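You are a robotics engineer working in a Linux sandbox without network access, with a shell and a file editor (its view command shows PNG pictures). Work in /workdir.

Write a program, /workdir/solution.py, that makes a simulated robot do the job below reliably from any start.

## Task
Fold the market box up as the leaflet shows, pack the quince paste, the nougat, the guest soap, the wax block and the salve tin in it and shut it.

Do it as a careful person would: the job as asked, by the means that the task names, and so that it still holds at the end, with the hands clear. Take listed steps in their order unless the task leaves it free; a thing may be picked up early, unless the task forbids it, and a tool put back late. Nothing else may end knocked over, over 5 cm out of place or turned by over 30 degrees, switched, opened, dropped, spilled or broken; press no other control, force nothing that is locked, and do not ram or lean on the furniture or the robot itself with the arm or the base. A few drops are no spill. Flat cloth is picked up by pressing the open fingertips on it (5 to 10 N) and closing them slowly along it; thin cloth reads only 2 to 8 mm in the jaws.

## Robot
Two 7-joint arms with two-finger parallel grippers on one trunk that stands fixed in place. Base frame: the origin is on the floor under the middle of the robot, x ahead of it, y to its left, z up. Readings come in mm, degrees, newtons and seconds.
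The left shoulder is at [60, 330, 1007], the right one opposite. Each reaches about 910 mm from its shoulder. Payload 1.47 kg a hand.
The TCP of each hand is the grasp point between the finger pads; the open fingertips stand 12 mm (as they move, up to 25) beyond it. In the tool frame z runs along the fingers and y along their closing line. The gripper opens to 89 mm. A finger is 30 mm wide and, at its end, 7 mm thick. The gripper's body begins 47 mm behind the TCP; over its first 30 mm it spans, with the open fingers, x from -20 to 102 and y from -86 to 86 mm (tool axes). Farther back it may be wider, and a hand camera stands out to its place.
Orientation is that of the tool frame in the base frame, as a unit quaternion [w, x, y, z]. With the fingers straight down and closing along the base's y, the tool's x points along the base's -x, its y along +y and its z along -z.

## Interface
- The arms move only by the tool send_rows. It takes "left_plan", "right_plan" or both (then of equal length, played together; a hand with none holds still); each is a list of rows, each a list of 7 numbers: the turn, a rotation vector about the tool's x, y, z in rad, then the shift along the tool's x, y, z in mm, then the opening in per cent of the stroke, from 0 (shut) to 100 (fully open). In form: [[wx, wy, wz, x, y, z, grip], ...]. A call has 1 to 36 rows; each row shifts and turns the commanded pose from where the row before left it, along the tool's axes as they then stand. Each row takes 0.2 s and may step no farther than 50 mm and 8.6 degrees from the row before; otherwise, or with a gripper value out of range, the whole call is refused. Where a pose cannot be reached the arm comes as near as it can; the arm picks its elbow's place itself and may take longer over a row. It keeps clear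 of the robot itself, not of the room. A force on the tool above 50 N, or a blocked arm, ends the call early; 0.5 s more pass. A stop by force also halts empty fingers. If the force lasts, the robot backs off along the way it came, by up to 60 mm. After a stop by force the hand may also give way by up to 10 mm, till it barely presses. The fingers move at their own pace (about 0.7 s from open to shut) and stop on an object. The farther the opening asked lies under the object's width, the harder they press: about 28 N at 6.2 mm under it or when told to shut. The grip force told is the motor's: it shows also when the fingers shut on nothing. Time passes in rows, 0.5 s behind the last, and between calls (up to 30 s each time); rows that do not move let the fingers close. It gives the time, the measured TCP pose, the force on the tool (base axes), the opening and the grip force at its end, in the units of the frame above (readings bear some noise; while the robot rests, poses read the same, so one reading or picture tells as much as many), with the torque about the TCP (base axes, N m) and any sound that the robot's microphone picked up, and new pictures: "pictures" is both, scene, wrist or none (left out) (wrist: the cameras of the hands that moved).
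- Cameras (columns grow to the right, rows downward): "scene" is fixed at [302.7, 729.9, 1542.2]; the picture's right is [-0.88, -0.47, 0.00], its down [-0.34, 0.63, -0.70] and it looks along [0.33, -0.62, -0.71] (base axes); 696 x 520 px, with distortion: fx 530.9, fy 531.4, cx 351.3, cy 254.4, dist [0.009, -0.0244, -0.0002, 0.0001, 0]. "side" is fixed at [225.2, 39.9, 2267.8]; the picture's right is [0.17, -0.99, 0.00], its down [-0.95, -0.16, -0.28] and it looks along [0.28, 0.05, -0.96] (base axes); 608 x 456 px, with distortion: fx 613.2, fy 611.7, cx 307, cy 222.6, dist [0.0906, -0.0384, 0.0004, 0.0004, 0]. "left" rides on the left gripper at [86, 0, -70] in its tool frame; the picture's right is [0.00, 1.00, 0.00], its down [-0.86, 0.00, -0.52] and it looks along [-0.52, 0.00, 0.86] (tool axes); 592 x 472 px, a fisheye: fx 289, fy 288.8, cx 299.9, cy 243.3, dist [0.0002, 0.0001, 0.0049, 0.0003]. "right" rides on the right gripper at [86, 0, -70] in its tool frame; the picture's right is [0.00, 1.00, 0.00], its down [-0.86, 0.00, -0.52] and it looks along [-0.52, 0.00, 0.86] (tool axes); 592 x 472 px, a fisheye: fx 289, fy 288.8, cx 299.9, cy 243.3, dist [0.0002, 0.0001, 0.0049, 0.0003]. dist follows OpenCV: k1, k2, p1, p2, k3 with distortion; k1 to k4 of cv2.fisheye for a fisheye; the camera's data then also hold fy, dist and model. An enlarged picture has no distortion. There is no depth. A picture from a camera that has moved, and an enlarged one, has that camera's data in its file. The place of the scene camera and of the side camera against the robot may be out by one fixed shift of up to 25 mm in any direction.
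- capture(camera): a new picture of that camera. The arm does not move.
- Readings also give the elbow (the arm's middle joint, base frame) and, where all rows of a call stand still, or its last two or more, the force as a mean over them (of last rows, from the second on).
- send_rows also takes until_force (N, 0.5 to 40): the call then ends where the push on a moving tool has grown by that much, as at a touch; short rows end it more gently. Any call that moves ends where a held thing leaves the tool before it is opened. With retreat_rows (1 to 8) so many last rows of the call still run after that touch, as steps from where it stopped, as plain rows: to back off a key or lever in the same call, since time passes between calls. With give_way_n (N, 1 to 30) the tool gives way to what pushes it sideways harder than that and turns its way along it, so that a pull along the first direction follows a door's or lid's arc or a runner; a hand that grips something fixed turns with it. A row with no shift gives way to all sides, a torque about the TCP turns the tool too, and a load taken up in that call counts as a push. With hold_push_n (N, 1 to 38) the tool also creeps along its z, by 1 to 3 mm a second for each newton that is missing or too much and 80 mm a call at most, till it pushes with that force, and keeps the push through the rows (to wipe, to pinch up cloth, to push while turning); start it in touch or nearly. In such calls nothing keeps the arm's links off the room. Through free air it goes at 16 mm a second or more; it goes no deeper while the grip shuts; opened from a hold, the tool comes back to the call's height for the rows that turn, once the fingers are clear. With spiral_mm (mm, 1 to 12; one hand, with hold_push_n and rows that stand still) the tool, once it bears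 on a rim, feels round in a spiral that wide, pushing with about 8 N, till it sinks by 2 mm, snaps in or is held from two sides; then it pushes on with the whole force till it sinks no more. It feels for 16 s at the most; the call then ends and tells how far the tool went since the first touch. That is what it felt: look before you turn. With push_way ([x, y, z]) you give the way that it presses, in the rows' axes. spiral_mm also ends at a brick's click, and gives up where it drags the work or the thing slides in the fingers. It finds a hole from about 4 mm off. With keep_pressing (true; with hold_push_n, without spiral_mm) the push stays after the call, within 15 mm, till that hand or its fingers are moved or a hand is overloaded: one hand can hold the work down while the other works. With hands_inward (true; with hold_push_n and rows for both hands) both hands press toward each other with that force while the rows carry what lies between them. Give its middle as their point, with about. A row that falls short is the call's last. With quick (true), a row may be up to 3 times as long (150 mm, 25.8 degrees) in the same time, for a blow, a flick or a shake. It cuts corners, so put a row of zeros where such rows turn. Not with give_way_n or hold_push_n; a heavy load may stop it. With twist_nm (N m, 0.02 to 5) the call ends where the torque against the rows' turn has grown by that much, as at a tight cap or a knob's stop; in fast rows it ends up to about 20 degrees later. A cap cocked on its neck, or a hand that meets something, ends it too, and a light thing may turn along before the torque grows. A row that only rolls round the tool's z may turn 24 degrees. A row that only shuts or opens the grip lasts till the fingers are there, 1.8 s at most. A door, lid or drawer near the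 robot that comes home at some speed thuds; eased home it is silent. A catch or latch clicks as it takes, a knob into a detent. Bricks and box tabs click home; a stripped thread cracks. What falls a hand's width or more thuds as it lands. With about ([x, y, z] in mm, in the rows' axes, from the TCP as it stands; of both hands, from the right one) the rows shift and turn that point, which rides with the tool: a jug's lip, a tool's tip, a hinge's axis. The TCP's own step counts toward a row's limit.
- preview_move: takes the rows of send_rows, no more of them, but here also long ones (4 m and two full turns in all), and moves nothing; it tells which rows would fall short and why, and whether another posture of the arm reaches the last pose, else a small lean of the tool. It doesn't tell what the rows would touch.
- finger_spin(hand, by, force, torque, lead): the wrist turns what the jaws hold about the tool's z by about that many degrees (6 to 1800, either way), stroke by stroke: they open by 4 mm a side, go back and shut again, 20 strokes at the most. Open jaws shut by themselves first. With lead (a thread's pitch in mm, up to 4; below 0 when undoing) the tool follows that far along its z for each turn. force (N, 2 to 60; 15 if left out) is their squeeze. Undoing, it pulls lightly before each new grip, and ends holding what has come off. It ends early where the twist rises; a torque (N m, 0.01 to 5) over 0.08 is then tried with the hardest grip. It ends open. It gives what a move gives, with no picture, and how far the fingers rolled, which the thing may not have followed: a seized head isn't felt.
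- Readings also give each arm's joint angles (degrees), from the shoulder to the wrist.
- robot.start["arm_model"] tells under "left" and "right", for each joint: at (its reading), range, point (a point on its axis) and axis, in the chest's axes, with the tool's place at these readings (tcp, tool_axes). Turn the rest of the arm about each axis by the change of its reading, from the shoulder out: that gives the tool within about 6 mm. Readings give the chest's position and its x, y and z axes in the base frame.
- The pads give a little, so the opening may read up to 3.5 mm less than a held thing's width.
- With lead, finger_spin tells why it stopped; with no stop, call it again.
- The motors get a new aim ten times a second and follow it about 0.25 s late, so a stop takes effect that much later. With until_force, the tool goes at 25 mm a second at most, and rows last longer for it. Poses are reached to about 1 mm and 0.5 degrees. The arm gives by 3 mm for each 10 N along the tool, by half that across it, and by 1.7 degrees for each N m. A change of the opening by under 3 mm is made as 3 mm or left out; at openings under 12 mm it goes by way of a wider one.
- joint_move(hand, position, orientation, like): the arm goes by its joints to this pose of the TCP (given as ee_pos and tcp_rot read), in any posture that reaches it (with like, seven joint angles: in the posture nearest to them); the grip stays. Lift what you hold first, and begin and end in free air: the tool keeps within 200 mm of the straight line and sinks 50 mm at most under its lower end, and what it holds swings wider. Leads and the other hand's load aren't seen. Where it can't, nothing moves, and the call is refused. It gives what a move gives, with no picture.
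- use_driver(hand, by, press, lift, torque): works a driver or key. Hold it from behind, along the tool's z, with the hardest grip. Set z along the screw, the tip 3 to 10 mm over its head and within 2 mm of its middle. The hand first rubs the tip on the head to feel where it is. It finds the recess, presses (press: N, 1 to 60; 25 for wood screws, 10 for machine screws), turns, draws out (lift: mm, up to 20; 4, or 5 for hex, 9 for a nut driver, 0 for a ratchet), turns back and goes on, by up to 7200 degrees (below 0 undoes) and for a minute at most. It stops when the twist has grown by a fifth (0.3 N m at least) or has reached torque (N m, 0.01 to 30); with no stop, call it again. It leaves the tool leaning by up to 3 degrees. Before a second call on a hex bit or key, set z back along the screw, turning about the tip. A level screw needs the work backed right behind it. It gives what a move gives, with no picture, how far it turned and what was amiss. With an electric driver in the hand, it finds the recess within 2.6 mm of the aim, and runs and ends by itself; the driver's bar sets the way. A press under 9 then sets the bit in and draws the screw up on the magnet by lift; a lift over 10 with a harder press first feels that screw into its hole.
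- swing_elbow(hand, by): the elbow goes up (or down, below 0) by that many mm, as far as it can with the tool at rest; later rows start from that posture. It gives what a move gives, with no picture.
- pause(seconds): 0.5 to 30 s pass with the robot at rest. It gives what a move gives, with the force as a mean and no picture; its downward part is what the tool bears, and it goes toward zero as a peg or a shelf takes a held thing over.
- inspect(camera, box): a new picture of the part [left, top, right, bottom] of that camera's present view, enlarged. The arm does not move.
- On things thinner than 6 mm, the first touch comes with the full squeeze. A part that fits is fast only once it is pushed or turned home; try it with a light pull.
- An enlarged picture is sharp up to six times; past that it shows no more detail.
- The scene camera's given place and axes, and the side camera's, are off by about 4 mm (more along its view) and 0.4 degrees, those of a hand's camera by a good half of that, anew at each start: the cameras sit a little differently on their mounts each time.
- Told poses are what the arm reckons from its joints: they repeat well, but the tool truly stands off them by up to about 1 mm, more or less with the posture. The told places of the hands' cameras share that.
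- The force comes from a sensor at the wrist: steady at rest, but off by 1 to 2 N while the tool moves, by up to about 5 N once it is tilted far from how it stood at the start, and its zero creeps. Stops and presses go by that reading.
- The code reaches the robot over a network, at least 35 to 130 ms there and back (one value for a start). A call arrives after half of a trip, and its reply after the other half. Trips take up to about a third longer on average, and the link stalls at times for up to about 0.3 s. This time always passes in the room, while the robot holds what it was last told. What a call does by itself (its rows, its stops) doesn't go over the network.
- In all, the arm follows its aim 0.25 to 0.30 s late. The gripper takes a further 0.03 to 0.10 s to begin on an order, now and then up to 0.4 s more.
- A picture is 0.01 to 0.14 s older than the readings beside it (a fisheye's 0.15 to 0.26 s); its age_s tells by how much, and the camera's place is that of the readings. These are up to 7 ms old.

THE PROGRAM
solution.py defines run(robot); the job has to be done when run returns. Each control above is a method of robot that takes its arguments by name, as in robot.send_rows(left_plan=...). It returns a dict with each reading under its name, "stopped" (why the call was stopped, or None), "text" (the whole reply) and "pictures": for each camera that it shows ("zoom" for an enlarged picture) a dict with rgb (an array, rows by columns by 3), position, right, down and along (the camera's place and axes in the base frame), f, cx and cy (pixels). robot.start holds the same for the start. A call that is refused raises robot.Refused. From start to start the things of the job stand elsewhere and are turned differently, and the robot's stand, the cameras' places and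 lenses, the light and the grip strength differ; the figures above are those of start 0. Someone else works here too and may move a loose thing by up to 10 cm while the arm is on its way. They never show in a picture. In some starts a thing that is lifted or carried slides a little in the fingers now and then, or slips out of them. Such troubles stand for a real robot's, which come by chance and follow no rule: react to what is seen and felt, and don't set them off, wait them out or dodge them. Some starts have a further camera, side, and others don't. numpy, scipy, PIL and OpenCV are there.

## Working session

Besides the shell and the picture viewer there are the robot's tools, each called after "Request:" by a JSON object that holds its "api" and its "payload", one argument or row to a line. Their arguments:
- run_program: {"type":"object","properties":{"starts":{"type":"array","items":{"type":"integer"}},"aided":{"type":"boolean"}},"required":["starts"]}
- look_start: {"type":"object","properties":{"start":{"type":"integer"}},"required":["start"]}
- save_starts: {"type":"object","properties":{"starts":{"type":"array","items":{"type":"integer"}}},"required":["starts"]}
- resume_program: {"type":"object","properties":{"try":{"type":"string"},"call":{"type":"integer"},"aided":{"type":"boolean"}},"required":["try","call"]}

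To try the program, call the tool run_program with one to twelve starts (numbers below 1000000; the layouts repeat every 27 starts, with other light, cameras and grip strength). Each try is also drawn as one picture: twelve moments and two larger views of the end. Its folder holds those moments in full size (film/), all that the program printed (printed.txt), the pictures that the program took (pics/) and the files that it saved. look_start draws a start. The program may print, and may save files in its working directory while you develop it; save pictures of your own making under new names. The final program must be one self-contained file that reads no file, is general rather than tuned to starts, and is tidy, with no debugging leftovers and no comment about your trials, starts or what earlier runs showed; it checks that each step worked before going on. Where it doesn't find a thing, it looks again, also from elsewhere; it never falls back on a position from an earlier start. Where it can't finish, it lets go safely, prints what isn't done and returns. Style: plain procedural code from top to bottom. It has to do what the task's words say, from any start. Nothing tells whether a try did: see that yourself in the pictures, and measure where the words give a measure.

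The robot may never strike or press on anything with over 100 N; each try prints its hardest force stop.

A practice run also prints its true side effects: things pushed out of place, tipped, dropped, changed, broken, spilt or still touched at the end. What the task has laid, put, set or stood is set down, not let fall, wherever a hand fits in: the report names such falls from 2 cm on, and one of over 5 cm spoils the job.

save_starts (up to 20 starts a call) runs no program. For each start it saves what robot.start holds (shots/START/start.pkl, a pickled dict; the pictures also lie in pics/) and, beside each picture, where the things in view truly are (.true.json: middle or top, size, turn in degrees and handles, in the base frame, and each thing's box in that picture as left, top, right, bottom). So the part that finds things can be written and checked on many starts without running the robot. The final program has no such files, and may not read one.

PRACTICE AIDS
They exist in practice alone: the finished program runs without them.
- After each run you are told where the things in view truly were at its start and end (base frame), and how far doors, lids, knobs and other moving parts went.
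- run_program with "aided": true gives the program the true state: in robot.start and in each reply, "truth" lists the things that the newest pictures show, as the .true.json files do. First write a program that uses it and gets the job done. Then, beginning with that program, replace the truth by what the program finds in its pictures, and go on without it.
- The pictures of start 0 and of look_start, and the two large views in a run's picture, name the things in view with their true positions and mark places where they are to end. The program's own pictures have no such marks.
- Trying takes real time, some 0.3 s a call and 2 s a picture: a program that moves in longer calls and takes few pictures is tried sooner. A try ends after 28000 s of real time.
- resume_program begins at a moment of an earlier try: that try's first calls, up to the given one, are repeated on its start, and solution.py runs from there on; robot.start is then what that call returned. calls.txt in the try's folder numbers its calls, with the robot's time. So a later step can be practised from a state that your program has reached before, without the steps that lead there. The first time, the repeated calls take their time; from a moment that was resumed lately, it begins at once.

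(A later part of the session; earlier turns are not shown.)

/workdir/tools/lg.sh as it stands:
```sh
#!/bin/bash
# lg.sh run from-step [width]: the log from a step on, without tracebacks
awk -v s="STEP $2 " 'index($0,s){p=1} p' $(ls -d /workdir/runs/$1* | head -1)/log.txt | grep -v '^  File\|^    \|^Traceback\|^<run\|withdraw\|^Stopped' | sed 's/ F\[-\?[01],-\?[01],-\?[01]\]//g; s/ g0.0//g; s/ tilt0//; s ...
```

Request:
{"api": "run_program", "payload": {
  "starts": [0,2,4,9,20,13],
  "aided": true
}}

```text
start 0: the program ran to its end; ended at 244 s after 147 calls; force stops 0; side effects: none; picture: runs/048_start0/film.png
truly, at the start (base frame, mm): market box middle [598.0, 13.0, 741.0], turned -31.0 degrees; quince paste middle [572.0, -224.0, 750.0], turned 167.0 degrees; market box inside top [599.0, 14.0, 742.0], turned -31.0 degrees; nougat middle [752.0, -178.0, 750.0], turned -158.0 degrees; guest soap middle [674.0, -334.0, 750.0], turned 112.0 degrees; wax block middle [673.0, 368.0, 750.0], turned 31.0 degrees; salve tin middle [662.0, 502.0, 750.0], turned 63.0 degrees; market box left side middle [503.0, 71.0, 741.0], turned to -0.0 degrees (shut 90.0, open 0.0); market box left back ear middle [553.0, 152.0, 741.0], turned to 0.0 degrees (shut 90.0, open 0.0); market box left front ear middle [452.0, -12.0, 741.0], turned to -0.0 degrees (shut 90.0, open 0.0); market box left lid wing middle [611.0, 229.0, 741.0], turned to 0.0 degrees (shut 90.0, open 0.0); market box back wall middle [648.0, 95.0, 741.0], turned to -0.0 degrees (shut 90.0, open 0.0); market box front wall middle [548.0, -69.0, 741.0], turned to -0.0 degrees (shut 90.0, open 0.0); market box lid middle [696.0, 173.0, 741.0], turned to 0.0 degrees (shut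 90.0, open 0.0); market box wall top middle [533.0, -93.0, 741.0], turned to -0.0 degrees (shut 90.0, open 0.0); market box inner wall middle [519.0, -117.0, 741.0], turned to -0.0 degrees (shut 90.0, open 0.0)
truly, at the end (base frame, mm): market box middle [431.0, 38.0, 741.0], turned -91.0 degrees; quince paste middle [571.0, -248.0, 750.0], turned -171.0 degrees; market box inside top [432.0, 38.0, 742.0], turned -91.0 degrees; nougat middle [752.0, -178.0, 750.0], turned -158.0 degrees; guest soap middle [674.0, -334.0, 750.0], turned 112.0 degrees; wax block middle [673.0, 368.0, 750.0], turned 31.0 degrees; salve tin middle [662.0, 502.0, 750.0], turned 63.0 degrees; market box left side middle [432.0, 124.0, 767.0], turned to 91.5 degrees (shut 90.0, open 0.0); market box left lid wing middle [605.0, 138.0, 803.0], turned to 0.9 degrees (shut 90.0, open 0.0); market box left front ear middle [363.0, 95.0, 766.0], turned to 89.6 degrees (shut 90.0, open 0.0); market box left back ear middle [499.0, 96.0, 766.0], turned to 89.9 degrees (shut 90.0, open 0.0); market box wall top middle [363.0, 39.0, 792.0], turned to 84.0 degrees (shut 90.0, open 0.0); market box right side middle [430.0, -48.0, 767.0], turned to 88.9 degrees (shut 90.0, open 0.0); market box right lid wing middle [603.0, -65.0, 803.0], turned to 1.0 degrees (shut 90.0, open 0.0); market box inner wall middle [366.0, 39.0, 767.0], turned to 95.1 degrees (shut 90.0, open 0.0); market box front wall middle [360.0, 39.0, 767.0], turned to 89.5 degrees (shut 90.0, open 0.0)
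truly, parts that move: market box left side turns from 90 (shut) to 0 (open) degrees: -0 at the start, -0 to 139.5 on the way, 91.5 at the end; market box left back ear turns from 90 (shut) to 0 (open) degrees: 0 at the start, -6.3 to 168.1 on the way, 89.9 at the end; market box left front ear turns from 90 (shut) to 0 (open) degrees: -0 at the start, -6.3 to 169.8 on the way, 89.6 at the end; market box left lid wing turns from 90 (shut) to 0 (open) degrees: 0 at the start, -0.1 to 1.4 on the way, 0.9 at the end; market box back wall turns from 90 (shut) to 0 (open) degrees: -0 at the start, -1.8 to 90.5 on the way, 31 at the end; market box front wall turns from 90 (shut) to 0 (open) degrees: -0 at the start, -0.7 to 90.8 on the way, 89.5 at the end; market box lid turns from 90 (shut) to 0 (open) degrees: 0 at the start, -0.6 to 4.3 on the way, -0.3 at the end; market box wall top turns from 90 (shut) to 0 (open) degrees: -0 at the start, -0 to 99.8 on the way, 84 at the end
Stopped: right hand out of reach, approached as far as the arm can: row 4 (row 4: the arm is stretched; short by 8.0 mm and 8.0 degrees). Not done: folding up the back wall, folding the lid's flap, folding the lid's wings, setting the box back on the table, packing the goods, shutting the box.
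wall 773 sim 244

start 2: the program ran to its end; ended at 236 s after 134 calls; force stops 0; side effects: none; picture: runs/048_start2/film.png
truly, at the start (base frame, mm): market box middle [583.0, 140.0, 741.0], turned 143.0 degrees; quince paste middle [482.0, -309.0, 750.0], turned 31.0 degrees; market box inside top [582.0, 139.0, 742.0], turned 143.0 degrees; nougat middle [602.0, -261.0, 750.0], turned -73.0 degrees; guest soap middle [681.0, -291.0, 750.0], turned -156.0 degrees; wax block middle [498.0, 378.0, 750.0], turned -94.0 degrees; salve tin middle [556.0, 549.0, 750.0], turned -21.0 degrees; market box lid flap middle [419.0, -80.0, 741.0], turned to 0.0 degrees (shut 90.0, open 0.0); market box right front ear middle [552.0, 284.0, 741.0], turned to -0.0 degrees (shut 90.0, open 0.0); market box left lid wing middle [550.0, -74.0, 741.0], turned to 0.0 degrees (shut 90.0, open 0.0); market box right side middle [494.0, 207.0, 741.0], turned to 0.0 degrees (shut 90.0, open 0.0); market box lid middle [471.0, -10.0, 741.0], turned to -0.0 degrees (shut 90.0, open 0.0); market box right lid wing middle [388.0, 48.0, 741.0], turned to 0.0 degrees (shut 90.0, open 0.0); market box right back ear middle [437.0, 130.0, 741.0], turned to 0.0 degrees (shut 90.0, open 0.0); market box front wall middle [641.0, 217.0, 741.0], turned to -0.0 degrees (shut 90.0, open 0.0); market box wall top middle [658.0, 239.0, 741.0], turned to -0.0 degrees (shut 90.0, open 0.0)
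truly, at the end (base frame, mm): market box middle [427.0, 55.0, 741.0], turned -93.0 degrees; quince paste middle [482.0, -309.0, 750.0], turned 31.0 degrees; market box inside top [428.0, 55.0, 742.0], turned -93.0 degrees; nougat middle [602.0, -261.0, 750.0], turned -73.0 degrees; guest soap middle [681.0, -291.0, 750.0], turned -156.0 degrees; wax block middle [498.0, 378.0, 750.0], turned -94.0 degrees; salve tin middle [556.0, 549.0, 750.0], turned -21.0 degrees; market box left side middle [431.0, 140.0, 767.0], turned to 91.5 degrees (shut 90.0, open 0.0); market box left lid wing middle [605.0, 147.0, 804.0], turned to 1.2 degrees (shut 90.0, open 0.0); market box left front ear middle [362.0, 114.0, 766.0], turned to 89.6 degrees (shut 90.0, open 0.0); market box left back ear middle [498.0, 109.0, 766.0], turned to 88.5 degrees (shut 90.0, open 0.0); market box wall top middle [359.0, 58.0, 792.0], turned to 84.3 degrees (shut 90.0, open 0.0); market box inner wall middle [362.0, 58.0, 767.0], turned to 94.8 degrees (shut 90.0, open 0.0); market box front wall middle [356.0, 58.0, 767.0], turned to 89.5 degrees (shut 90.0, open 0.0); market box right lid wing middle [595.0, -55.0, 804.0], turned to 1.1 degrees (shut 90.0, open 0.0); market box right side middle [422.0, -32.0, 767.0], turned to 88.9 degrees (shut 90.0, open 0.0)
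truly, parts that move: market box lid flap turns from 90 (shut) to 0 (open) degrees: 0 at the start, 0 to 0 on the way, 0 at the end; market box right front ear turns from 90 (shut) to 0 (open) degrees: -0 at the start, -5.7 to 168.3 on the way, 89.6 at the end; market box left lid wing turns from 90 (shut) to 0 (open) degrees: 0 at the start, 0 to 1.4 on the way, 1.2 at the end; market box right side turns from 90 (shut) to 0 (open) degrees: 0 at the start, -4.8 to 139 on the way, 88.9 at the end; market box lid turns from 90 (shut) to 0 (open) degrees: -0 at the start, -0.8 to 4.4 on the way, -0.3 at the end; market box right lid wing turns from 90 (shut) to 0 (open) degrees: 0 at the start, -0.1 to 11.2 on the way, 1.1 at the end; market box right back ear turns from 90 (shut) to 0 (open) degrees: 0 at the start, -5.5 to 169 on the way, 88.1 at the end; market box front wall turns from 90 (shut) to 0 (open) degrees: -0 at the start, -0.8 to 90.9 on the way, 89.5 at the end
Stopped: right hand out of reach, approached as far as the arm can: row 5 (row 5: the arm is stretched; short by 5.0 mm and 5.0 degrees). Not done: folding up the back wall, folding the lid's flap, folding the lid's wings, setting the box back on the table, packing the goods, shutting the box.
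wall 734 sim 236

start 4: the program ran to its end; ended at 146 s after 79 calls; force stops 0; side effects: none; picture: runs/048_start4/film.png
truly, at the start (base frame, mm): market box middle [500.0, 12.0, 741.0], turned -22.0 degrees; quince paste middle [724.0, -295.0, 750.0], turned 87.0 degrees; market box inside top [501.0, 14.0, 742.0], turned -22.0 degrees; nougat middle [466.0, -339.0, 750.0], turned 140.0 degrees; guest soap middle [578.0, -221.0, 750.0], turned 100.0 degrees; wax block middle [705.0, 308.0, 750.0], turned -176.0 degrees; salve tin middle [568.0, 497.0, 750.0], turned -128.0 degrees; market box left back ear middle [433.0, 143.0, 741.0], turned to 0.0 degrees (shut 90.0, open 0.0); market box left lid wing middle [478.0, 227.0, 741.0], turned to 0.0 degrees (shut 90.0, open 0.0); market box inner wall middle [443.0, -128.0, 741.0], turned to -0.0 degrees (shut 90.0, open 0.0); market box wall top middle [453.0, -103.0, 741.0], turned to -0.0 degrees (shut 90.0, open 0.0); market box front wall middle [464.0, -77.0, 741.0], turned to -0.0 degrees (shut 90.0, open 0.0); market box left side middle [397.0, 54.0, 741.0], turned to -0.0 degrees (shut 90.0, open 0.0); market box back wall middle [536.0, 101.0, 741.0], turned to -0.0 degrees (shut 90.0, open 0.0); market box lid middle [571.0, 186.0, 741.0], turned to 0.0 degrees (shut 90.0, open 0.0); market box right front ear middle [567.0, -120.0, 741.0], turned to -0.0 degrees (shut 90.0, open 0.0)
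truly, at the end (base frame, mm): market box middle [425.0, 50.0, 741.0], turned -90.0 degrees; quince paste middle [724.0, -295.0, 750.0], turned 87.0 degrees; market box inside top [426.0, 50.0, 743.0], turned -90.0 degrees; nougat middle [466.0, -339.0, 750.0], turned 140.0 degrees; guest soap middle [578.0, -221.0, 750.0], turned 100.0 degrees; wax block middle [705.0, 308.0, 750.0], turned -176.0 degrees; salve tin middle [568.0, 497.0, 750.0], turned -128.0 degrees; market box left side middle [424.0, 144.0, 765.0], turned to 70.9 degrees (shut 90.0, open 0.0); market box left back ear middle [520.0, 145.0, 765.0], turned to -0.5 degrees (shut 90.0, open 0.0); market box left front ear middle [358.0, 116.0, 775.0], turned to 92.0 degrees (shut 90.0, open 0.0); market box left lid wing middle [615.0, 152.0, 741.0], turned to 0.1 degrees (shut 90.0, open 0.0); market box right side middle [425.0, -46.0, 765.0], turned to 68.5 degrees (shut 90.0, open 0.0); market box right back ear middle [521.0, -46.0, 765.0], turned to -0.6 degrees (shut 90.0, open 0.0); market box right front ear middle [328.0, -46.0, 765.0], turned to 0.4 degrees (shut 90.0, open 0.0); market box back wall middle [521.0, 50.0, 741.0], turned to -0.0 degrees (shut 90.0, open 0.0); market box front wall middle [329.0, 49.0, 741.0], turned to -1.0 degrees (shut 90.0, open 0.0)
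truly, parts that move: market box left back ear turns from 90 (shut) to 0 (open) degrees: 0 at the start, -5.7 to 0.1 on the way, -0.5 at the end; market box left lid wing turns from 90 (shut) to 0 (open) degrees: 0 at the start, -0.1 to 0.1 on the way, 0.1 at the end; market box inner wall turns from 90 (shut) to 0 (open) degrees: -0 at the start, -0.1 to -0 on the way, -0.1 at the end; market box wall top turns from 90 (shut) to 0 (open) degrees: -0 at the start, -0.2 to -0 on the way, -0.2 at the end; market box front wall turns from 90 (shut) to 0 (open) degrees: -0 at the start, -1 to -0 on the way, -1 at the end; market box left side turns from 90 (shut) to 0 (open) degrees: -0 at the start, -0 to 139.1 on the way, 70.9 at the end; market box back wall turns from 90 (shut) to 0 (open) degrees: -0 at the start, -0.2 to 1.8 on the way, -0 at the end; market box lid turns from 90 (shut) to 0 (open) degrees: 0 at the start, 0 to 0.1 on the way, 0.1 at the end
Stopped: an ear does not stay in. Not done: folding in the ears, folding and locking the front wall, folding up the back wall, folding the lid's flap, folding the lid's wings, setting the box back on the table, packing the goods, shutting the box.
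wall 487 sim 146

start 9: the program ran to its end; ended at 250 s after 153 calls; force stops 1, the hardest at 51 N; side effects: none; picture: runs/048_start9/film.png
truly, at the start (base frame, mm): market box middle [629.0, 61.0, 741.0], turned 12.0 degrees; quince paste middle [844.0, -217.0, 750.0], turned -97.0 degrees; market box inside top [628.0, 62.0, 742.0], turned 12.0 degrees; nougat middle [632.0, -215.0, 750.0], turned 166.0 degrees; guest soap middle [762.0, -254.0, 750.0], turned 81.0 degrees; wax block middle [677.0, 453.0, 750.0], turned 51.0 degrees; salve tin middle [782.0, 305.0, 750.0], turned 178.0 degrees; market box left lid wing middle [490.0, 226.0, 741.0], turned to 0.0 degrees (shut 90.0, open 0.0); market box left back ear middle [500.0, 131.0, 741.0], turned to 0.0 degrees (shut 90.0, open 0.0); market box lid middle [589.0, 244.0, 741.0], turned to -0.0 degrees (shut 90.0, open 0.0); market box lid flap middle [571.0, 329.0, 741.0], turned to 0.0 degrees (shut 90.0, open 0.0); market box back wall middle [609.0, 155.0, 741.0], turned to -0.0 degrees (shut 90.0, open 0.0); market box left side middle [519.0, 37.0, 741.0], turned to -0.0 degrees (shut 90.0, open 0.0); market box right lid wing middle [688.0, 268.0, 741.0], turned to 0.0 degrees (shut 90.0, open 0.0)
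truly, at the end (base frame, mm): market box middle [549.0, 26.0, 741.0], turned -98.0 degrees; quince paste middle [844.0, -217.0, 750.0], turned -97.0 degrees; market box inside top [551.0, 26.0, 743.0], turned -98.0 degrees; nougat middle [644.0, -248.0, 750.0], turned -172.0 degrees; guest soap middle [762.0, -254.0, 750.0], turned 81.0 degrees; wax block middle [677.0, 453.0, 750.0], turned 51.0 degrees; salve tin middle [782.0, 305.0, 750.0], turned 178.0 degrees; market box left front ear middle [492.0, 102.0, 775.0], turned to 89.5 degrees (shut 90.0, open 0.0); market box left side middle [563.0, 120.0, 765.0], turned to 70.6 degrees (shut 90.0, open 0.0); market box inner wall middle [449.0, 40.0, 809.0], turned to 15.8 degrees (shut 90.0, open 0.0); market box right front ear middle [464.0, -50.0, 779.0], turned to 78.7 degrees (shut 90.0, open 0.0); market box right side middle [534.0, -79.0, 757.0], turned to 39.4 degrees (shut 90.0, open 0.0); market box wall top middle [445.0, 41.0, 781.0], turned to 37.1 degrees (shut 90.0, open 0.0); market box front wall middle [462.0, 39.0, 760.0], turned to 47.0 degrees (shut 90.0, open 0.0); market box right back ear middle [604.0, -71.0, 779.0], turned to 88.3 degrees (shut 90.0, open 0.0); market box left back ear middle [627.0, 84.0, 774.0], turned to 87.3 degrees (shut 90.0, open 0.0)
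truly, parts that move: market box left lid wing turns from 90 (shut) to 0 (open) degrees: 0 at the start, 0 to 1.4 on the way, 1.4 at the end; market box left back ear turns from 90 (shut) to 0 (open) degrees: 0 at the start, -4.6 to 169.3 on the way, 87.3 at the end; market box lid turns from 90 (shut) to 0 (open) degrees: -0 at the start, -0 to 0.1 on the way, -0 at the end; market box lid flap turns from 90 (shut) to 0 (open) degrees: 0 at the start, 0 to 0 on the way, 0 at the end; market box back wall turns from 90 (shut) to 0 (open) degrees: -0 at the start, -1.5 to 4.6 on the way, 0.1 at the end; market box left side turns from 90 (shut) to 0 (open) degrees: -0 at the start, -3.2 to 138.6 on the way, 70.6 at the end; market box right lid wing turns from 90 (shut) to 0 (open) degrees: 0 at the start, 0 to 1.4 on the way, 1.3 at the end; market box inner wall turns from 90 (shut) to 0 (open) degrees: -0 at the start, -0.1 to 49 on the way, 15.8 at the end
Stopped: stopped in row 6 (right hand): the force on the tool passed its limit at 51 N (the readings are from after the stop); the commanded pose is now the measured one. Not done: folding and locking the front wall, folding up the back wall, folding the lid's flap, folding the lid's wings, setting the box back on the table, packing the goods, shutting the box.
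wall 772 sim 250

start 20: the program ran to its end; ended at 324 s after 202 calls; force stops 0; side effects: none; picture: runs/048_start20/film.png
truly, at the start (base frame, mm): market box middle [619.0, -78.0, 741.0], turned 4.0 degrees; quince paste middle [655.0, -290.0, 750.0], turned -158.0 degrees; market box inside top [619.0, -76.0, 742.0], turned 4.0 degrees; nougat middle [726.0, -388.0, 750.0], turned 97.0 degrees; guest soap middle [780.0, -294.0, 750.0], turned -112.0 degrees; wax block middle [674.0, 285.0, 750.0], turned 173.0 degrees; salve tin middle [833.0, 276.0, 750.0], turned 157.0 degrees
truly, at the end (base frame, mm): market box middle [538.0, -4.0, 741.0], turned -90.0 degrees; quince paste middle [632.0, -319.0, 750.0], turned -179.0 degrees; market box inside top [540.0, -4.0, 742.0], turned -90.0 degrees; nougat middle [726.0, -388.0, 750.0], turned 97.0 degrees; guest soap middle [780.0, -294.0, 750.0], turned -112.0 degrees; wax block middle [679.0, 328.0, 750.0], turned 180.0 degrees; salve tin middle [833.0, 276.0, 750.0], turned 157.0 degrees; market box right side middle [539.0, -90.0, 767.0], turned to 88.9 degrees (shut 90.0, open 0.0); market box left side middle [538.0, 82.0, 767.0], turned to 91.5 degrees (shut 90.0, open 0.0); market box right front ear middle [471.0, -61.0, 767.0], turned to 89.6 degrees (shut 90.0, open 0.0); market box left front ear middle [470.0, 52.0, 766.0], turned to 89.6 degrees (shut 90.0, open 0.0); market box wall top middle [470.0, -4.0, 792.0], turned to 83.6 degrees (shut 90.0, open 0.0); market box right back ear middle [607.0, -63.0, 767.0], turned to 87.5 degrees (shut 90.0, open 0.0); market box left back ear middle [607.0, 54.0, 766.0], turned to 88.6 degrees (shut 90.0, open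 0.0); market box right lid wing middle [712.0, -105.0, 804.0], turned to 1.3 degrees (shut 90.0, open 0.0); market box front wall middle [468.0, -4.0, 767.0], turned to 89.5 degrees (shut 90.0, open 0.0)
truly, parts that move: market box inner wall turns from 90 (shut) to 0 (open) degrees: -0 at the start, -0 to 107.7 on the way, 95.5 at the end; market box wall top turns from 90 (shut) to 0 (open) degrees: -0 at the start, -0.1 to 99.8 on the way, 83.6 at the end; market box lid flap turns from 90 (shut) to 0 (open) degrees: 0 at the start, 0 to 0.1 on the way, 0.1 at the end; market box front wall turns from 90 (shut) to 0 (open) degrees: -0 at the start, -0.7 to 90.9 on the way, 89.5 at the end; market box lid turns from 90 (shut) to 0 (open) degrees: 0 at the start, -0.5 to 4.2 on the way, -0.3 at the end; market box left front ear turns from 90 (shut) to 0 (open) degrees: -0 at the start, -6.6 to 169.6 on the way, 89.6 at the end; market box left side turns from 90 (shut) to 0 (open) degrees: -0 at the start, -0.6 to 137.6 on the way, 91.5 at the end; market box right lid wing turns from 90 (shut) to 0 (open) degrees: 0 at the start, 0 to 10.2 on the way, 1.3 at the end
Stopped: right hand out of reach, approached as far as the arm can: row 7 (row 7: the arm is stretched; short by 8.0 mm and 7.0 degrees). Not done: folding up the back wall, folding the lid's flap, folding the lid's wings, setting the box back on the table, packing the goods, shutting the box.
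wall 963 sim 324

start 13: the program ran to its end; ended at 229 s after 133 calls; force stops 0; side effects: none; picture: runs/048_start13/film.png
truly, at the start (base frame, mm): market box middle [608.0, 203.0, 741.0], turned -160.0 degrees; quince paste middle [596.0, -115.0, 750.0], turned -62.0 degrees; market box inside top [609.0, 201.0, 742.0], turned -160.0 degrees; nougat middle [637.0, -267.0, 750.0], turned -175.0 degrees; guest soap middle [739.0, -149.0, 750.0], turned 56.0 degrees; wax block middle [732.0, 422.0, 750.0], turned -2.0 degrees; salve tin middle [575.0, 580.0, 750.0], turned 56.0 degrees; market box inner wall middle [556.0, 345.0, 741.0], turned to -0.0 degrees (shut 90.0, open 0.0); market box wall top middle [565.0, 319.0, 741.0], turned to -0.0 degrees (shut 90.0, open 0.0); market box front wall middle [575.0, 293.0, 741.0], turned to -0.0 degrees (shut 90.0, open 0.0); market box right front ear middle [470.0, 255.0, 741.0], turned to -0.0 degrees (shut 90.0, open 0.0); market box left front ear middle [679.0, 332.0, 741.0], turned to -0.0 degrees (shut 90.0, open 0.0); market box right side middle [503.0, 164.0, 741.0], turned to 0.0 degrees (shut 90.0, open 0.0); market box right lid wing middle [579.0, -11.0, 741.0], turned to 0.0 degrees (shut 90.0, open 0.0); market box right back ear middle [537.0, 75.0, 741.0], turned to 0.0 degrees (shut 90.0, open 0.0); market box left side middle [713.0, 241.0, 741.0], turned to -0.0 degrees (shut 90.0, open 0.0)
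truly, at the end (base frame, mm): market box middle [483.0, 92.0, 741.0], turned -94.0 degrees; quince paste middle [595.0, -152.0, 750.0], turned -71.0 degrees; market box inside top [485.0, 92.0, 743.0], turned -94.0 degrees; nougat middle [637.0, -267.0, 750.0], turned -175.0 degrees; guest soap middle [739.0, -149.0, 750.0], turned 56.0 degrees; wax block middle [732.0, 422.0, 750.0], turned -2.0 degrees; salve tin middle [575.0, 580.0, 750.0], turned 56.0 degrees; market box right front ear middle [411.0, 30.0, 774.0], turned to 89.3 degrees (shut 90.0, open 0.0); market box inner wall middle [392.0, 98.0, 806.0], turned to 25.9 degrees (shut 90.0, open 0.0); market box right side middle [477.0, -2.0, 765.0], turned to 71.2 degrees (shut 90.0, open 0.0); market box wall top middle [379.0, 99.0, 782.0], turned to 45.5 degrees (shut 90.0, open 0.0); market box front wall middle [396.0, 98.0, 760.0], turned to 47.8 degrees (shut 90.0, open 0.0); market box right back ear middle [548.0, 19.0, 774.0], turned to 86.8 degrees (shut 90.0, open 0.0); market box left front ear middle [420.0, 163.0, 774.0], turned to 89.2 degrees (shut 90.0, open 0.0); market box left side middle [490.0, 186.0, 765.0], turned to 71.0 degrees (shut 90.0, open 0.0); market box back wall middle [579.0, 85.0, 741.0], turned to -0.2 degrees (shut 90.0, open 0.0)
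truly, parts that move: market box inner wall turns from 90 (shut) to 0 (open) degrees: -0 at the start, -0 to 26.2 on the way, 25.9 at the end; market box wall top turns from 90 (shut) to 0 (open) degrees: -0 at the start, -0.1 to 85.5 on the way, 45.5 at the end; market box front wall turns from 90 (shut) to 0 (open) degrees: -0 at the start, -0.7 to 91.1 on the way, 47.8 at the end; market box right front ear turns from 90 (shut) to 0 (open) degrees: -0 at the start, -5.4 to 170.6 on the way, 89.3 at the end; market box left front ear turns from 90 (shut) to 0 (open) degrees: -0 at the start, -4.4 to 170.4 on the way, 89.2 at the end; market box right side turns from 90 (shut) to 0 (open) degrees: 0 at the start, 0 to 139 on the way, 71.2 at the end; market box right lid wing turns from 90 (shut) to 0 (open) degrees: 0 at the start, -0.1 to 1.4 on the way, 1.3 at the end; market box right back ear turns from 90 (shut) to 0 (open) degrees: 0 at the start, -5.4 to 170.6 on the way, 86.8 at the end
Stopped: right hand out of reach, approached as far as the arm can: row 4 (row 4: joint 1 at its end (1 is at the shoulder); short by 2.0 mm and 4.0 degrees). Not done: folding and locking the front wall, folding up the back wall, folding the lid's flap, folding the lid's wings, setting the box back on the table, packing the goods, shutting the box.
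The right hand could not be lifted clear: right hand out of reach, approached as far as the arm can: row 3 (row 3: joint 1 at its end (1 is at the shoulder); short by 37.0 mm and 1.0 degrees)
wall 747 sim 229
```

```bash
cd /workdir; tools/lg.sh 048_start0 2 220
```

```text
==== STEP 2 fold_sides after call 59  wall 291
#60 107s hold_base L[-174,-52,120] R[25,25,79] 
#61 108s hold_base R[25,25,9] 
#62 109s press_down R[25,27,5] F[4,-6,19] 
#63 110s press_down R[24,27,5] F[4,-4,19] 
#64 113s side_up L[-186,-53,72] 
#65 118s side_up L[-66,5,24] F[-4,-2,4] 
#66 120s side_up L[-115,0,80] 
   fit @side_up L12 0.79 [431.5, 37.7, -89.8] z740.2 moved [2.4, 1.1, -0.2] err(0.3,2.5,0.2) 
   scan L12 left side 68 true 70.5
#69 123s hold_base L[-25,25,79] R[177,-55,109] 
#71 126s hold_base L[-25,24,8] 
#72 127s press_down L[-24,26,5] F[-3,-8,23] 
#73 128s press_down L[-24,26,5] F[-1,-3,18] 
#74 130s side_up R[186,-58,72] 
#75 135s side_up R[66,6,24] F[4,-1,4] 
#76 137s side_up R[115,0,80] 
   fit @side_up L13 0.82 [432.3, 36.1, -89.8] z740.2 moved [0.8, -1.6, 0.0] err(0.9,1.3,0.2) 
   scan L13 right side 68 true 69.9
==== STEP 3 fold_ears after call 78  wall 411
#79 140s pinch_wall R[87,26,13] g32.4 
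#80 141s pinch_wall R[86,25,14] F[-2,0,0] g2.3 
#81 142s fold_ears L[-25,27,5] F[2,0,14] 
#82 145s fold_ears L[-112,22,73] g45.5 
#83 148s ear_in L[-101,-100,11] g62.3 
#84 150s ear_in L[-82,-37,14] g10.8 
#85 151s ear_in L[-74,13,70] g25.5 
   fit @ear_in L14 0.77 [431.4, 36.1, -89.8] z740.2 moved [-0.8, 0.0, -0.0] err(-0.1,0.4,0.2) 
   scan L14 left front ear 94 true 87.8
#88 154s ear_in L[-100,99,10] g61.6 
#89 157s ear_in L[-81,35,14] F[-2,1,0] g12.9 
#90 158s ear_in L[-75,-13,69] g25.5 
   fit @ear_in L15 0.80 [430.0, 35.9, -89.8] z740.2 moved [-1.5, -0.2, 0.1] err(0.1,-1.0,0.2) lfe=87/94
   scan L15 left back ear 90 true 90.0
#93 161s pinch_wall L[-86,25,15] g31.5 
#94 162s pinch_wall L[-87,25,14] g2.3 
#95 163s fold_ears R[86,27,17] g44.9 
#96 164s fold_ears R[110,25,80] g44.9 
#97 167s ear_in R[101,-100,10] g61.6 
#98 169s ear_in R[82,-36,14] g12.0 
#99 170s ear_in R[75,12,69] g26.0 
   fit @ear_in L16 0.80 [432.2, 35.2, -89.7] z740.2 moved [2.3, -0.8, 0.1] err(-0.2,1.2,0.3) lfe=87/94
   scan L16 right front ear 82 true 87.5
#102 174s ear_in R[100,100,11] g62.1 
#103 176s ear_in R[82,35,15] F[2,1,0] g9.2 
#104 177s ear_in R[74,-12,70] g26.0 
   fit @ear_in L17 0.76 [431.0, 35.1, -89.9] z740.2 moved [-1.2, -0.1, -0.1] err(-0.1,1.0,0.1) lfe=87/94 rfe=87/82
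   scan L17 right back ear 92 true 89.5
==== STEP 4 fold_front after call 106  wall 558
#107 180s front_over R[149,-131,71] 
#108 183s front_over R[71,-138,-1] F[2,0,-3] J6=8 
#109 186s front_over R[61,-90,69] J6=4 
#110 187s front_over R[74,-103,66] g75.7 J6=2 
#111 189s front_over R[76,-58,67] F[0,-3,0] g76.4 
#112 190s front_over R[65,-44,59] F[2,-2,1] g62.1 J6=6 
#113 192s front_over R[64,-45,45] F[3,0,1] g65.1 J6=4 
#114 194s front_over R[62,-52,40] F[2,-1,2] g60.7 row 4 (right hand): the held thing left the tool
#115 195s front_over R[62,-52,40] F[3,-1,3] g61.2 
#116 198s front_over R[51,-57,15] F[1,-1,4] g26.9 
#117 199s front_over R[49,-65,12] F[3,0,1] g16.8 J7=161 
#118 200s front_over R[49,-68,12] F[3,-1,1] g8.1 J7=161 
#119 202s front_over R[48,-68,13] g29.9 J7=160 
#120 203s front_over R[49,-67,88] g29.9 
   fit @fold_front L18 0.84 [430.8, 36.1, -90.7] z740.2 moved [-0.2, 1.1, -0.8] err(0.9,0.8,-0.7) rim=80/85 inner=100/95
#123 205s tabs_home R[29,-69,63] 
#124 206s tabs_home R[29,-68,54] F[1,-1,3] heard: click, click | row 5 (right hand): touch
#125 207s tabs_home R[51,-75,90] 
   fit @tabs_home L19 0.85 [431.4, 36.3, -90.7] z740.2 moved [0.6, 0.2, 0.0] err(0.7,1.4,0.3) tilt1 
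==== STEP 5 fold_back after call 127  wall 674
#128 210s fold_back L[-87,23,13] g32.0 
#129 210s fold_back L[-88,23,65] g32.0 
#130 214s fold_back L[-85,0,80] g44.9 R[180,189,69] J6=-15 
   fit @fold_back L20 0.76 [431.9, 37.3, -90.5] z740.2 moved [0.5, 1.0, 0.1] err(-0.3,1.9,0.5) 
#134 217s pinch_wall L[-87,0,24] g32.0 
#135 218s pinch_wall L[-86,0,24] g2.3 
#136 219s back_up L[-86,-5,28] F[0,0,2] g2.3 
#137 222s back_up R[129,195,11] J6=-76 
#138 223s back_up L[-87,1,24] F[-2,-2,7] g2.3 
#139 226s back_up R[108,67,115] F[9,2,0] J6=-64 
#140 228s back_up R[115,188,25] J6=-75 
#141 229s back_up R[160,193,62] g49.9 J6=-86 right hand out of reach, approached as far as the arm can: row 4 (row 4: the arm is stretched; short by 8.0 mm and 8.0 degrees)
wall 773 sim 244
```

```bash
cd /workdir && tools/lg.sh 048_start4 3 220; echo; tools/lg.sh 048_start9 4 220; echo; tools/lg.sh 048_start13 4 220
```

```text
==== STEP 3 fold_ears after call 55  wall 331
#56 108s pinch_wall R[86,25,14] g32.0 
#57 109s pinch_wall R[84,24,14] F[-4,-1,0] g2.8 
#58 110s fold_ears L[-25,29,5] F[0,4,14] 
#59 113s fold_ears L[-111,20,72] g45.6 
#60 116s ear_in L[-99,-100,11] g62.4 
#61 118s ear_in L[-81,-36,15] g12.0 
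#62 120s ear_in L[-74,12,70] g26.0 
   fit @ear_in L10 0.49 [401.7, 39.1, -89.6] z740.0 moved [-2.7, -2.2, -0.5] err(0.5,-23.3,-0.6) tilt9 ls=78/70 rs=99/90 lfe=154/88
   scan L10 left front ear 10 true 153.6
#65 124s ear_in L[-100,-101,11] g62.0 
#66 126s ear_in L[-82,-37,14] g10.4 
#67 127s ear_in L[-74,12,70] g26.4 
   fit @ear_in L11 0.49 [401.7, 38.4, -89.6] z740.0 moved [-2.7, -2.8, -0.4] err(1.2,-23.3,-0.6) tilt9 ls=78/70 rs=99/90 lfe=152/88
   scan L11 left front ear 10 true 152.5
#70 131s ear_in L[-101,-101,12] g62.4 
#71 134s ear_in L[-82,-37,14] g11.6 
#72 135s ear_in L[-75,12,71] g26.0 
   fit @ear_in L12 0.48 [402.2, 39.1, -89.5] z740.0 moved [-2.3, -2.2, -0.4] err(0.5,-22.9,-0.5) tilt9 ls=78/70 rs=99/90 lfe=153/88
   scan L12 left front ear 10 true 152.8
wall 487 sim 146

==== STEP 4 fold_front after call 115  wall 571
#116 190s front_over R[149,-129,72] 
#118 194s front_over R[70,-139,0] F[1,0,-2] 
#119 197s front_over R[61,-90,68] 
#120 198s front_over R[74,-103,67] g76.2 
#121 200s front_over R[76,-57,68] F[0,-3,0] g77.1 
#122 202s front_over R[64,-45,60] g62.1 
#123 204s front_over R[65,-45,46] F[2,-1,2] g64.6 
#124 205s front_over R[66,-51,39] F[7,0,3] g60.2 
#125 207s front_over R[45,-68,25] F[5,-25,21] g66.9 
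#126 209s front_over R[44,-75,22] F[5,-20,14] g70.1 
#127 210s front_over R[45,-76,22] F[5,-19,15] g69.1 
#128 211s front_over R[45,-77,22] F[6,-19,14] g69.1 
#129 213s front_over R[48,-67,89] g30.1 row 2 (right hand): the held thing left the tool
#130 213s front_over R[47,-68,90] g30.1 
#131 215s front_over R[151,-130,70] 
#132 217s front_over R[69,-138,1] 
#133 220s front_over R[61,-91,71] 
#134 221s front_over R[74,-103,68] g76.5 
#135 223s front_over R[76,-57,68] g76.5 
#136 224s front_over R[64,-44,61] g61.4 
#137 226s front_over R[63,-45,47] g66.9 
#138 227s front_over R[62,-52,41] F[3,0,0] g61.4 
#139 229s front_over R[66,-60,13] F[23,-12,6] g32.0 
#140 232s front_over R[63,-69,11] F[24,-11,3] g14.4 
#141 233s front_over R[63,-71,11] F[24,-11,3] g9.0 
#142 234s front_over R[60,-71,12] F[20,-9,2] g31.7 
#143 235s front_over R[58,-68,87] F[7,0,-2] g30.1 row 2 (right hand): the held thing left the tool
#144 236s front_over R[49,-69,90] F[10,-2,-1] g30.1 
   fit @fold_front L20 0.37 [533.6, -8.6, -90.2] z739.9 moved [1.6, 1.6, -1.4] err(8.3,11.7,6.8) tilt14 back=4/0 inner=10/95 rim=22/85 front=71/90 rfe=100/90 rs=41/90
#147 238s tabs_home R[40,-71,63] F[30,-17,11] g3.2 
#148 240s tabs_home R[39,-68,49] F[2,2,0] g2.6  | row 6 (right hand): the force on the tool passed its limit at 51 N (the readings are from after the stop); the commande
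wall 772 sim 250

==== STEP 4 fold_front after call 105  wall 575
#106 184s front_over R[150,-129,71] 
#107 186s front_over R[70,-140,-1] F[2,1,-3] 
#108 189s front_over R[60,-92,69] 
#109 190s front_over R[74,-104,67] g75.1 
#110 192s front_over R[76,-60,67] F[0,-2,0] g76.5 
#111 193s front_over R[65,-45,60] F[3,-2,2] g60.5 
#112 194s front_over R[64,-46,46] F[2,1,3] g64.9 
#113 196s front_over R[64,-51,40] F[2,2,1] g61.2 row 4 (right hand): the held thing left the tool
#114 197s front_over R[63,-51,40] F[5,2,3] g61.5 
#115 200s front_over R[48,-67,25] F[14,-24,27] g59.2 
#116 202s front_over R[47,-73,23] F[12,-17,20] g61.5 
#117 203s front_over R[46,-75,23] F[12,-17,20] g61.2 
#118 204s front_over R[46,-75,23] F[12,-18,20] g61.2 
#119 206s front_over R[53,-72,87] F[14,-8,2] g33.7 
#120 207s front_over R[100,-103,81] row 4 (right hand): the held thing left the tool
#121 208s front_over R[150,-131,70] F[0,2,0] 
#122 210s front_over R[70,-137,0] J6=4 
#123 214s front_over R[60,-90,68] J6=2 
#124 215s front_over R[74,-103,66] F[-2,1,0] g76.5 J6=-5 
#125 217s front_over R[76,-57,67] g76.2 J6=-41 
#126 219s front_over R[64,-45,59] g61.5 J6=-35 
#127 220s front_over R[64,-46,46] g66.6 J6=-44 
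#128 222s front_over R[63,-49,40] g61.2 J6=-78 right hand out of reach, approached as far as the arm can: row 4 (row 4: joint 1 at its end (1 is at the shoulder); short by 2.0 m
The right hand could not be lifted clear: right hand out of reach, approached as far as the arm can: row 3 (row 3: joint 1 at its end (1 is at the shoulder); short by 37.0 mm and 1.0 degrees)
wall 747 sim 229
```

```bash
cd /workdir && tools/lg.sh 048_start4 1 220 | head -50; echo; tools/lg.sh 048_start9 2 220 | grep 'fit\|scan\|pinch'; echo; tools/lg.sh 048_start13 2 220 | grep 'fit\|scan\|pinch'; tools/lg.sh 047_start0 5 200 | head -32
```

```text
==== STEP 1 bring_blank after call 6  wall 36
#7 19s guide_blank L[-138,138,30] R[106,-143,29] 
   fit see_blank L2 0.86 [500.1, 11.8, -22.2] z741.7 moved [-1.2, -2.2, -0.0] err(0.2,-0.1,-0.2) 
   see L2 wax block NONE gu[577, -221, 100] err(-0.9,-0.2,-0) z750
#11 22s guide_blank L[-136,137,7] R[109,-145,7] 
#12 24s guide_blank L[-136,138,-2] row 5 (left hand): touch
#13 26s guide_blank R[108,-144,-2] row 5 (right hand): touch
#14 34s guide_blank L[-37,180,2] F[-4,2,10] R[-102,-168,-3] 
#15 35s guide_blank L[-30,179,2] F[-4,1,10] R[-114,-165,-3] 
#16 37s guide_blank L[-32,178,66] R[-114,-168,70] 
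   fit see_blank L3 0.80 [446.9, 40.8, -72.4] z739.8 moved [6.3, 6.1, 3.4] err(-0.8,0.1,-0.4) 
#19 43s guide_blank L[-135,138,30] R[136,137,31] 
   fit see_blank L4 0.97 [447.9, 39.4, -72.2] z739.8 moved [1.0, -1.4, 0.2] err(0.9,0.6,-0.2) 
#22 45s guide_blank L[-136,138,8] R[135,138,8] 
#23 47s guide_blank L[-136,137,0] row 5 (left hand): touch
#24 48s guide_blank R[136,138,0] row 5 (right hand): touch
#25 56s guide_blank L[-91,118,0] F[0,2,4] R[142,44,1] F[1,3,7] 
#26 58s guide_blank L[-96,120,68] R[147,41,65] 
   fit see_blank L5 0.96 [404.7, 40.3, -89.1] z739.7 moved [5.6, 0.3, 1.1] err(0.8,0.7,-0.1) 
#29 62s bring_blank L[-75,30,121] g88.8 R[74,30,121] g88.8 
#33 66s bring_blank L[-165,30,121] g88.8 R[166,31,121] g88.8 
   fit bring_blank L7 0.99 [404.4, 41.3, -89.1] z740.0 moved [-0.3, 1.0, -0.1] err(-0.3,0.5,-0.1) 
==== STEP 2 fold_sides after call 36  wall 207
#37 73s hold_base L[-175,-52,119] R[25,25,79] 
#38 74s hold_base R[25,24,7] 
#39 75s press_down R[24,25,5] F[4,-6,22] 
#40 76s press_down R[24,25,5] F[1,-3,18] 
#41 78s side_up L[-186,-75,72] 
#42 84s side_up L[-66,5,24] F[-4,-2,5] 
#43 86s side_up L[-115,0,81] 
   fit @side_up L8 0.56 [411.2, 43.5, -91.7] z740.0 moved [6.8, 2.2, -2.5] err(-0.3,-2.8,2.3) 
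   scan L8 left side 76 true 70.9
#46 90s hold_base L[-25,25,79] R[176,-56,110] 
#48 92s hold_base L[-26,25,7] 
#49 93s press_down L[-26,25,5] F[-2,-8,23] 
#50 94s press_down L[-26,25,5] F[0,-2,18] 
#51 97s side_up R[186,-81,72] 
#52 102s side_up R[65,6,22] F[2,-1,2] 
#53 104s side_up R[116,0,79] 
   fit @side_up L9 0.48 [420.6, 42.7, -89.5] z740.0 moved [16.2, 1.5, -0.4] err(4.1,-2.6,-2.5) ls=71/76
   scan L9 right side 78 true 68.5
==== STEP 3 fold_ears after call 55  wall 331
#56 108s pinch_wall R[86,25,14] g32.0 
#57 109s pinch_wall R[84,24,14] F[-4,-1,0] g2.8 
#58 110s fold_ears L[-25,29,5] F[0,4,14] 
#59 113s fold_ears L[-111,20,72] g45.6 
#60 116s ear_in L[-99,-100,11] g62.4 
#61 118s ear_in L[-81,-36,15] g12.0 
#62 120s ear_in L[-74,12,70] g26.0 
   fit @ear_in L10 0.49 [401.7, 39.1, -89.6] z740.0 moved [-2.7, -2.2, -0.5] err(0.5,-23.3,-0.6) tilt9 ls=78/70 rs=99/90 lfe=154/88

   fit @side_up L14 0.80 [532.5, -8.5, -88.1] z739.9 moved [2.9, 0.5, -0.1] err(0.6,2.5,-0.1) 
   scan L14 left side 68 true 70.1
   fit @side_up L15 0.80 [533.0, -9.9, -88.3] z739.9 moved [0.5, -1.4, -0.2] err(1.0,1.0,-0.3) 
   scan L15 right side 72 true 69.9
#88 149s pinch_wall R[86,25,14] g32.0 
#89 150s pinch_wall R[85,25,15] F[-2,2,1] g2.6 
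   fit @ear_in L16 0.78 [533.6, -10.8, -88.7] z739.9 moved [0.6, -0.9, -0.4] err(1.8,0.5,-0.7) 
   scan L16 left front ear 94 true 90.2
   fit @ear_in L17 0.76 [533.2, -10.0, -88.5] z739.9 moved [-0.4, 0.8, 0.2] err(1.0,1.2,-0.5) lfe=90/94
   scan L17 left back ear 92 true 87.9
#102 170s pinch_wall L[-87,26,14] g32.0 
#103 172s pinch_wall L[-86,26,15] F[-1,2,2] g2.6 
   fit @ear_in L18 0.79 [532.6, -10.4, -88.7] z739.9 moved [-0.6, -0.4, -0.2] err(0.4,1.6,-0.7) lbe=88/92 lfe=90/94
   scan L18 right front ear 78 true 88.3
   fit @ear_in L19 0.70 [532.0, -10.2, -88.8] z739.9 moved [-0.6, 0.1, -0.1] err(0.2,1.0,0.2) lbe=88/92 lfe=90/94 rfe=88/78
   scan L19 right back ear 94 true 90.2
   fit @fold_front L20 0.37 [533.6, -8.6, -90.2] z739.9 moved [1.6, 1.6, -1.4] err(8.3,11.7,6.8) tilt14 back=4/0 inner=10/95 rim=22/85 front=71/90 rfe=100/90 rs=41/90

   fit @side_up L12 0.77 [475.2, 81.0, -90.3] z740.0 moved [1.6, 1.7, -0.1] err(-1.0,1.2,-0.3) 
   scan L12 left side 68 true 70.4
   fit @side_up L13 0.82 [477.3, 79.9, -90.6] z740.0 moved [2.1, -1.1, -0.3] err(-0.9,1.3,-0.6) 
   scan L13 right side 68 true 70.6
#78 142s pinch_wall R[88,25,14] g32.3 
#79 143s pinch_wall R[87,25,14] F[2,0,0] g2.4 
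   fit @ear_in L14 0.82 [477.5, 81.2, -90.5] z740.0 moved [0.3, 1.3, 0.0] err(-1.2,0.5,0.5) 
   scan L14 left front ear 88 true 89.5
   fit @ear_in L15 0.79 [477.8, 81.4, -90.4] z740.0 moved [0.3, 0.2, 0.1] err(-1.4,0.8,0.6) 
   scan L15 left back ear 90 true 87.8
#92 163s pinch_wall L[-87,25,14] g31.6 
#93 164s pinch_wall L[-86,26,14] g2.4 
   fit @ear_in L16 0.81 [477.7, 82.1, -90.7] z740.0 moved [-0.1, 0.7, -0.3] err(-1.1,1.7,0.3) 
   scan L16 right front ear 94 true 89.5
   fit @ear_in L17 0.78 [478.0, 81.5, -90.8] z740.0 moved [0.3, -0.5, -0.1] err(-0.5,1.0,-0.8) rfe=89/94
   scan L17 right back ear 88 true 87.5
==== STEP 5 fold_back after call 136  wall 131
#137 222s fold_back L[-87,25,14] g32.0 
#138 223s fold_back L[-87,24,64] g32.0 
#139 227s fold_back L[-86,1,66] g32.0 R[171,189,69] 
   fit locate L2 0.79 [439.5, 39.9, -88.9] z740.1 moved [-0.4, 1.3, -0.1] err(-0.9,1.5,0.1) 
#143 228s pinch_wall L[-87,-1,23] g32.0 
#144 230s pinch_wall L[-86,0,25] g2.3 
#145 231s fold_back L[-86,-5,30] F[-1,1,4] g2.3 
#146 232s fold_back R[129,196,11] 
#147 234s fold_back L[-86,1,25] F[-1,-2,8] g2.3 
#148 236s fold_back R[109,68,116] F[9,2,1] 
#149 238s fold_back R[115,186,25] 
#150 239s fold_back R[159,186,55] 
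   fit locate L3 0.76 [439.5, 41.6, -88.7] z740.1 moved [0.1, 1.7, 0.2] err(-1.6,0.6,0.3) tilt1 
==== STEP 6 fold_flap after call 152  wall 194
#153 242s fold_flap R[151,245,110] g49.9 
   fit locate L4 0.67 [437.9, 44.7, -89.1] z740.1 moved [-1.6, 3.1, -0.4] err(-4.7,-1.0,-0.1) tilt1 
   CHEAT
#156 245s fold_flap R[54,232,127] g5.5 
#157 248s fold_flap R[56,200,130] F[2,2,2] g2.3 J7=-175 
#158 250s fold_flap R[147,227,120] g40.0 
   fit locate L5 0.73 [435.6, 43.7, -88.8] z740.1 moved [-3.4, 3.7, 0.2] err(-3.8,-3.4,0.2) 
   CHEAT
==== STEP 7 fold_wings after call 160  wall 242
#161 254s fold_wings L[-86,1,25] g40.0 R[161,196,44] 
#162 258s fold_wings L[-3,150,105] 
#164 261s fold_wings R[109,195,12] 
#165 263s wing_in L[-2,208,12] F[0,-2,9] 
#166 264s press_down L[-2,209,6] F[0,-3,15] 
#167 265s press_down L[-2,209,5] F[-2,-8,22] 
#168 269s wing_in R[52,196,10] F[3,0,2] 
#169 270s wing_in R[51,196,6] F[2,-1,3] row 5 (right hand): touch
```

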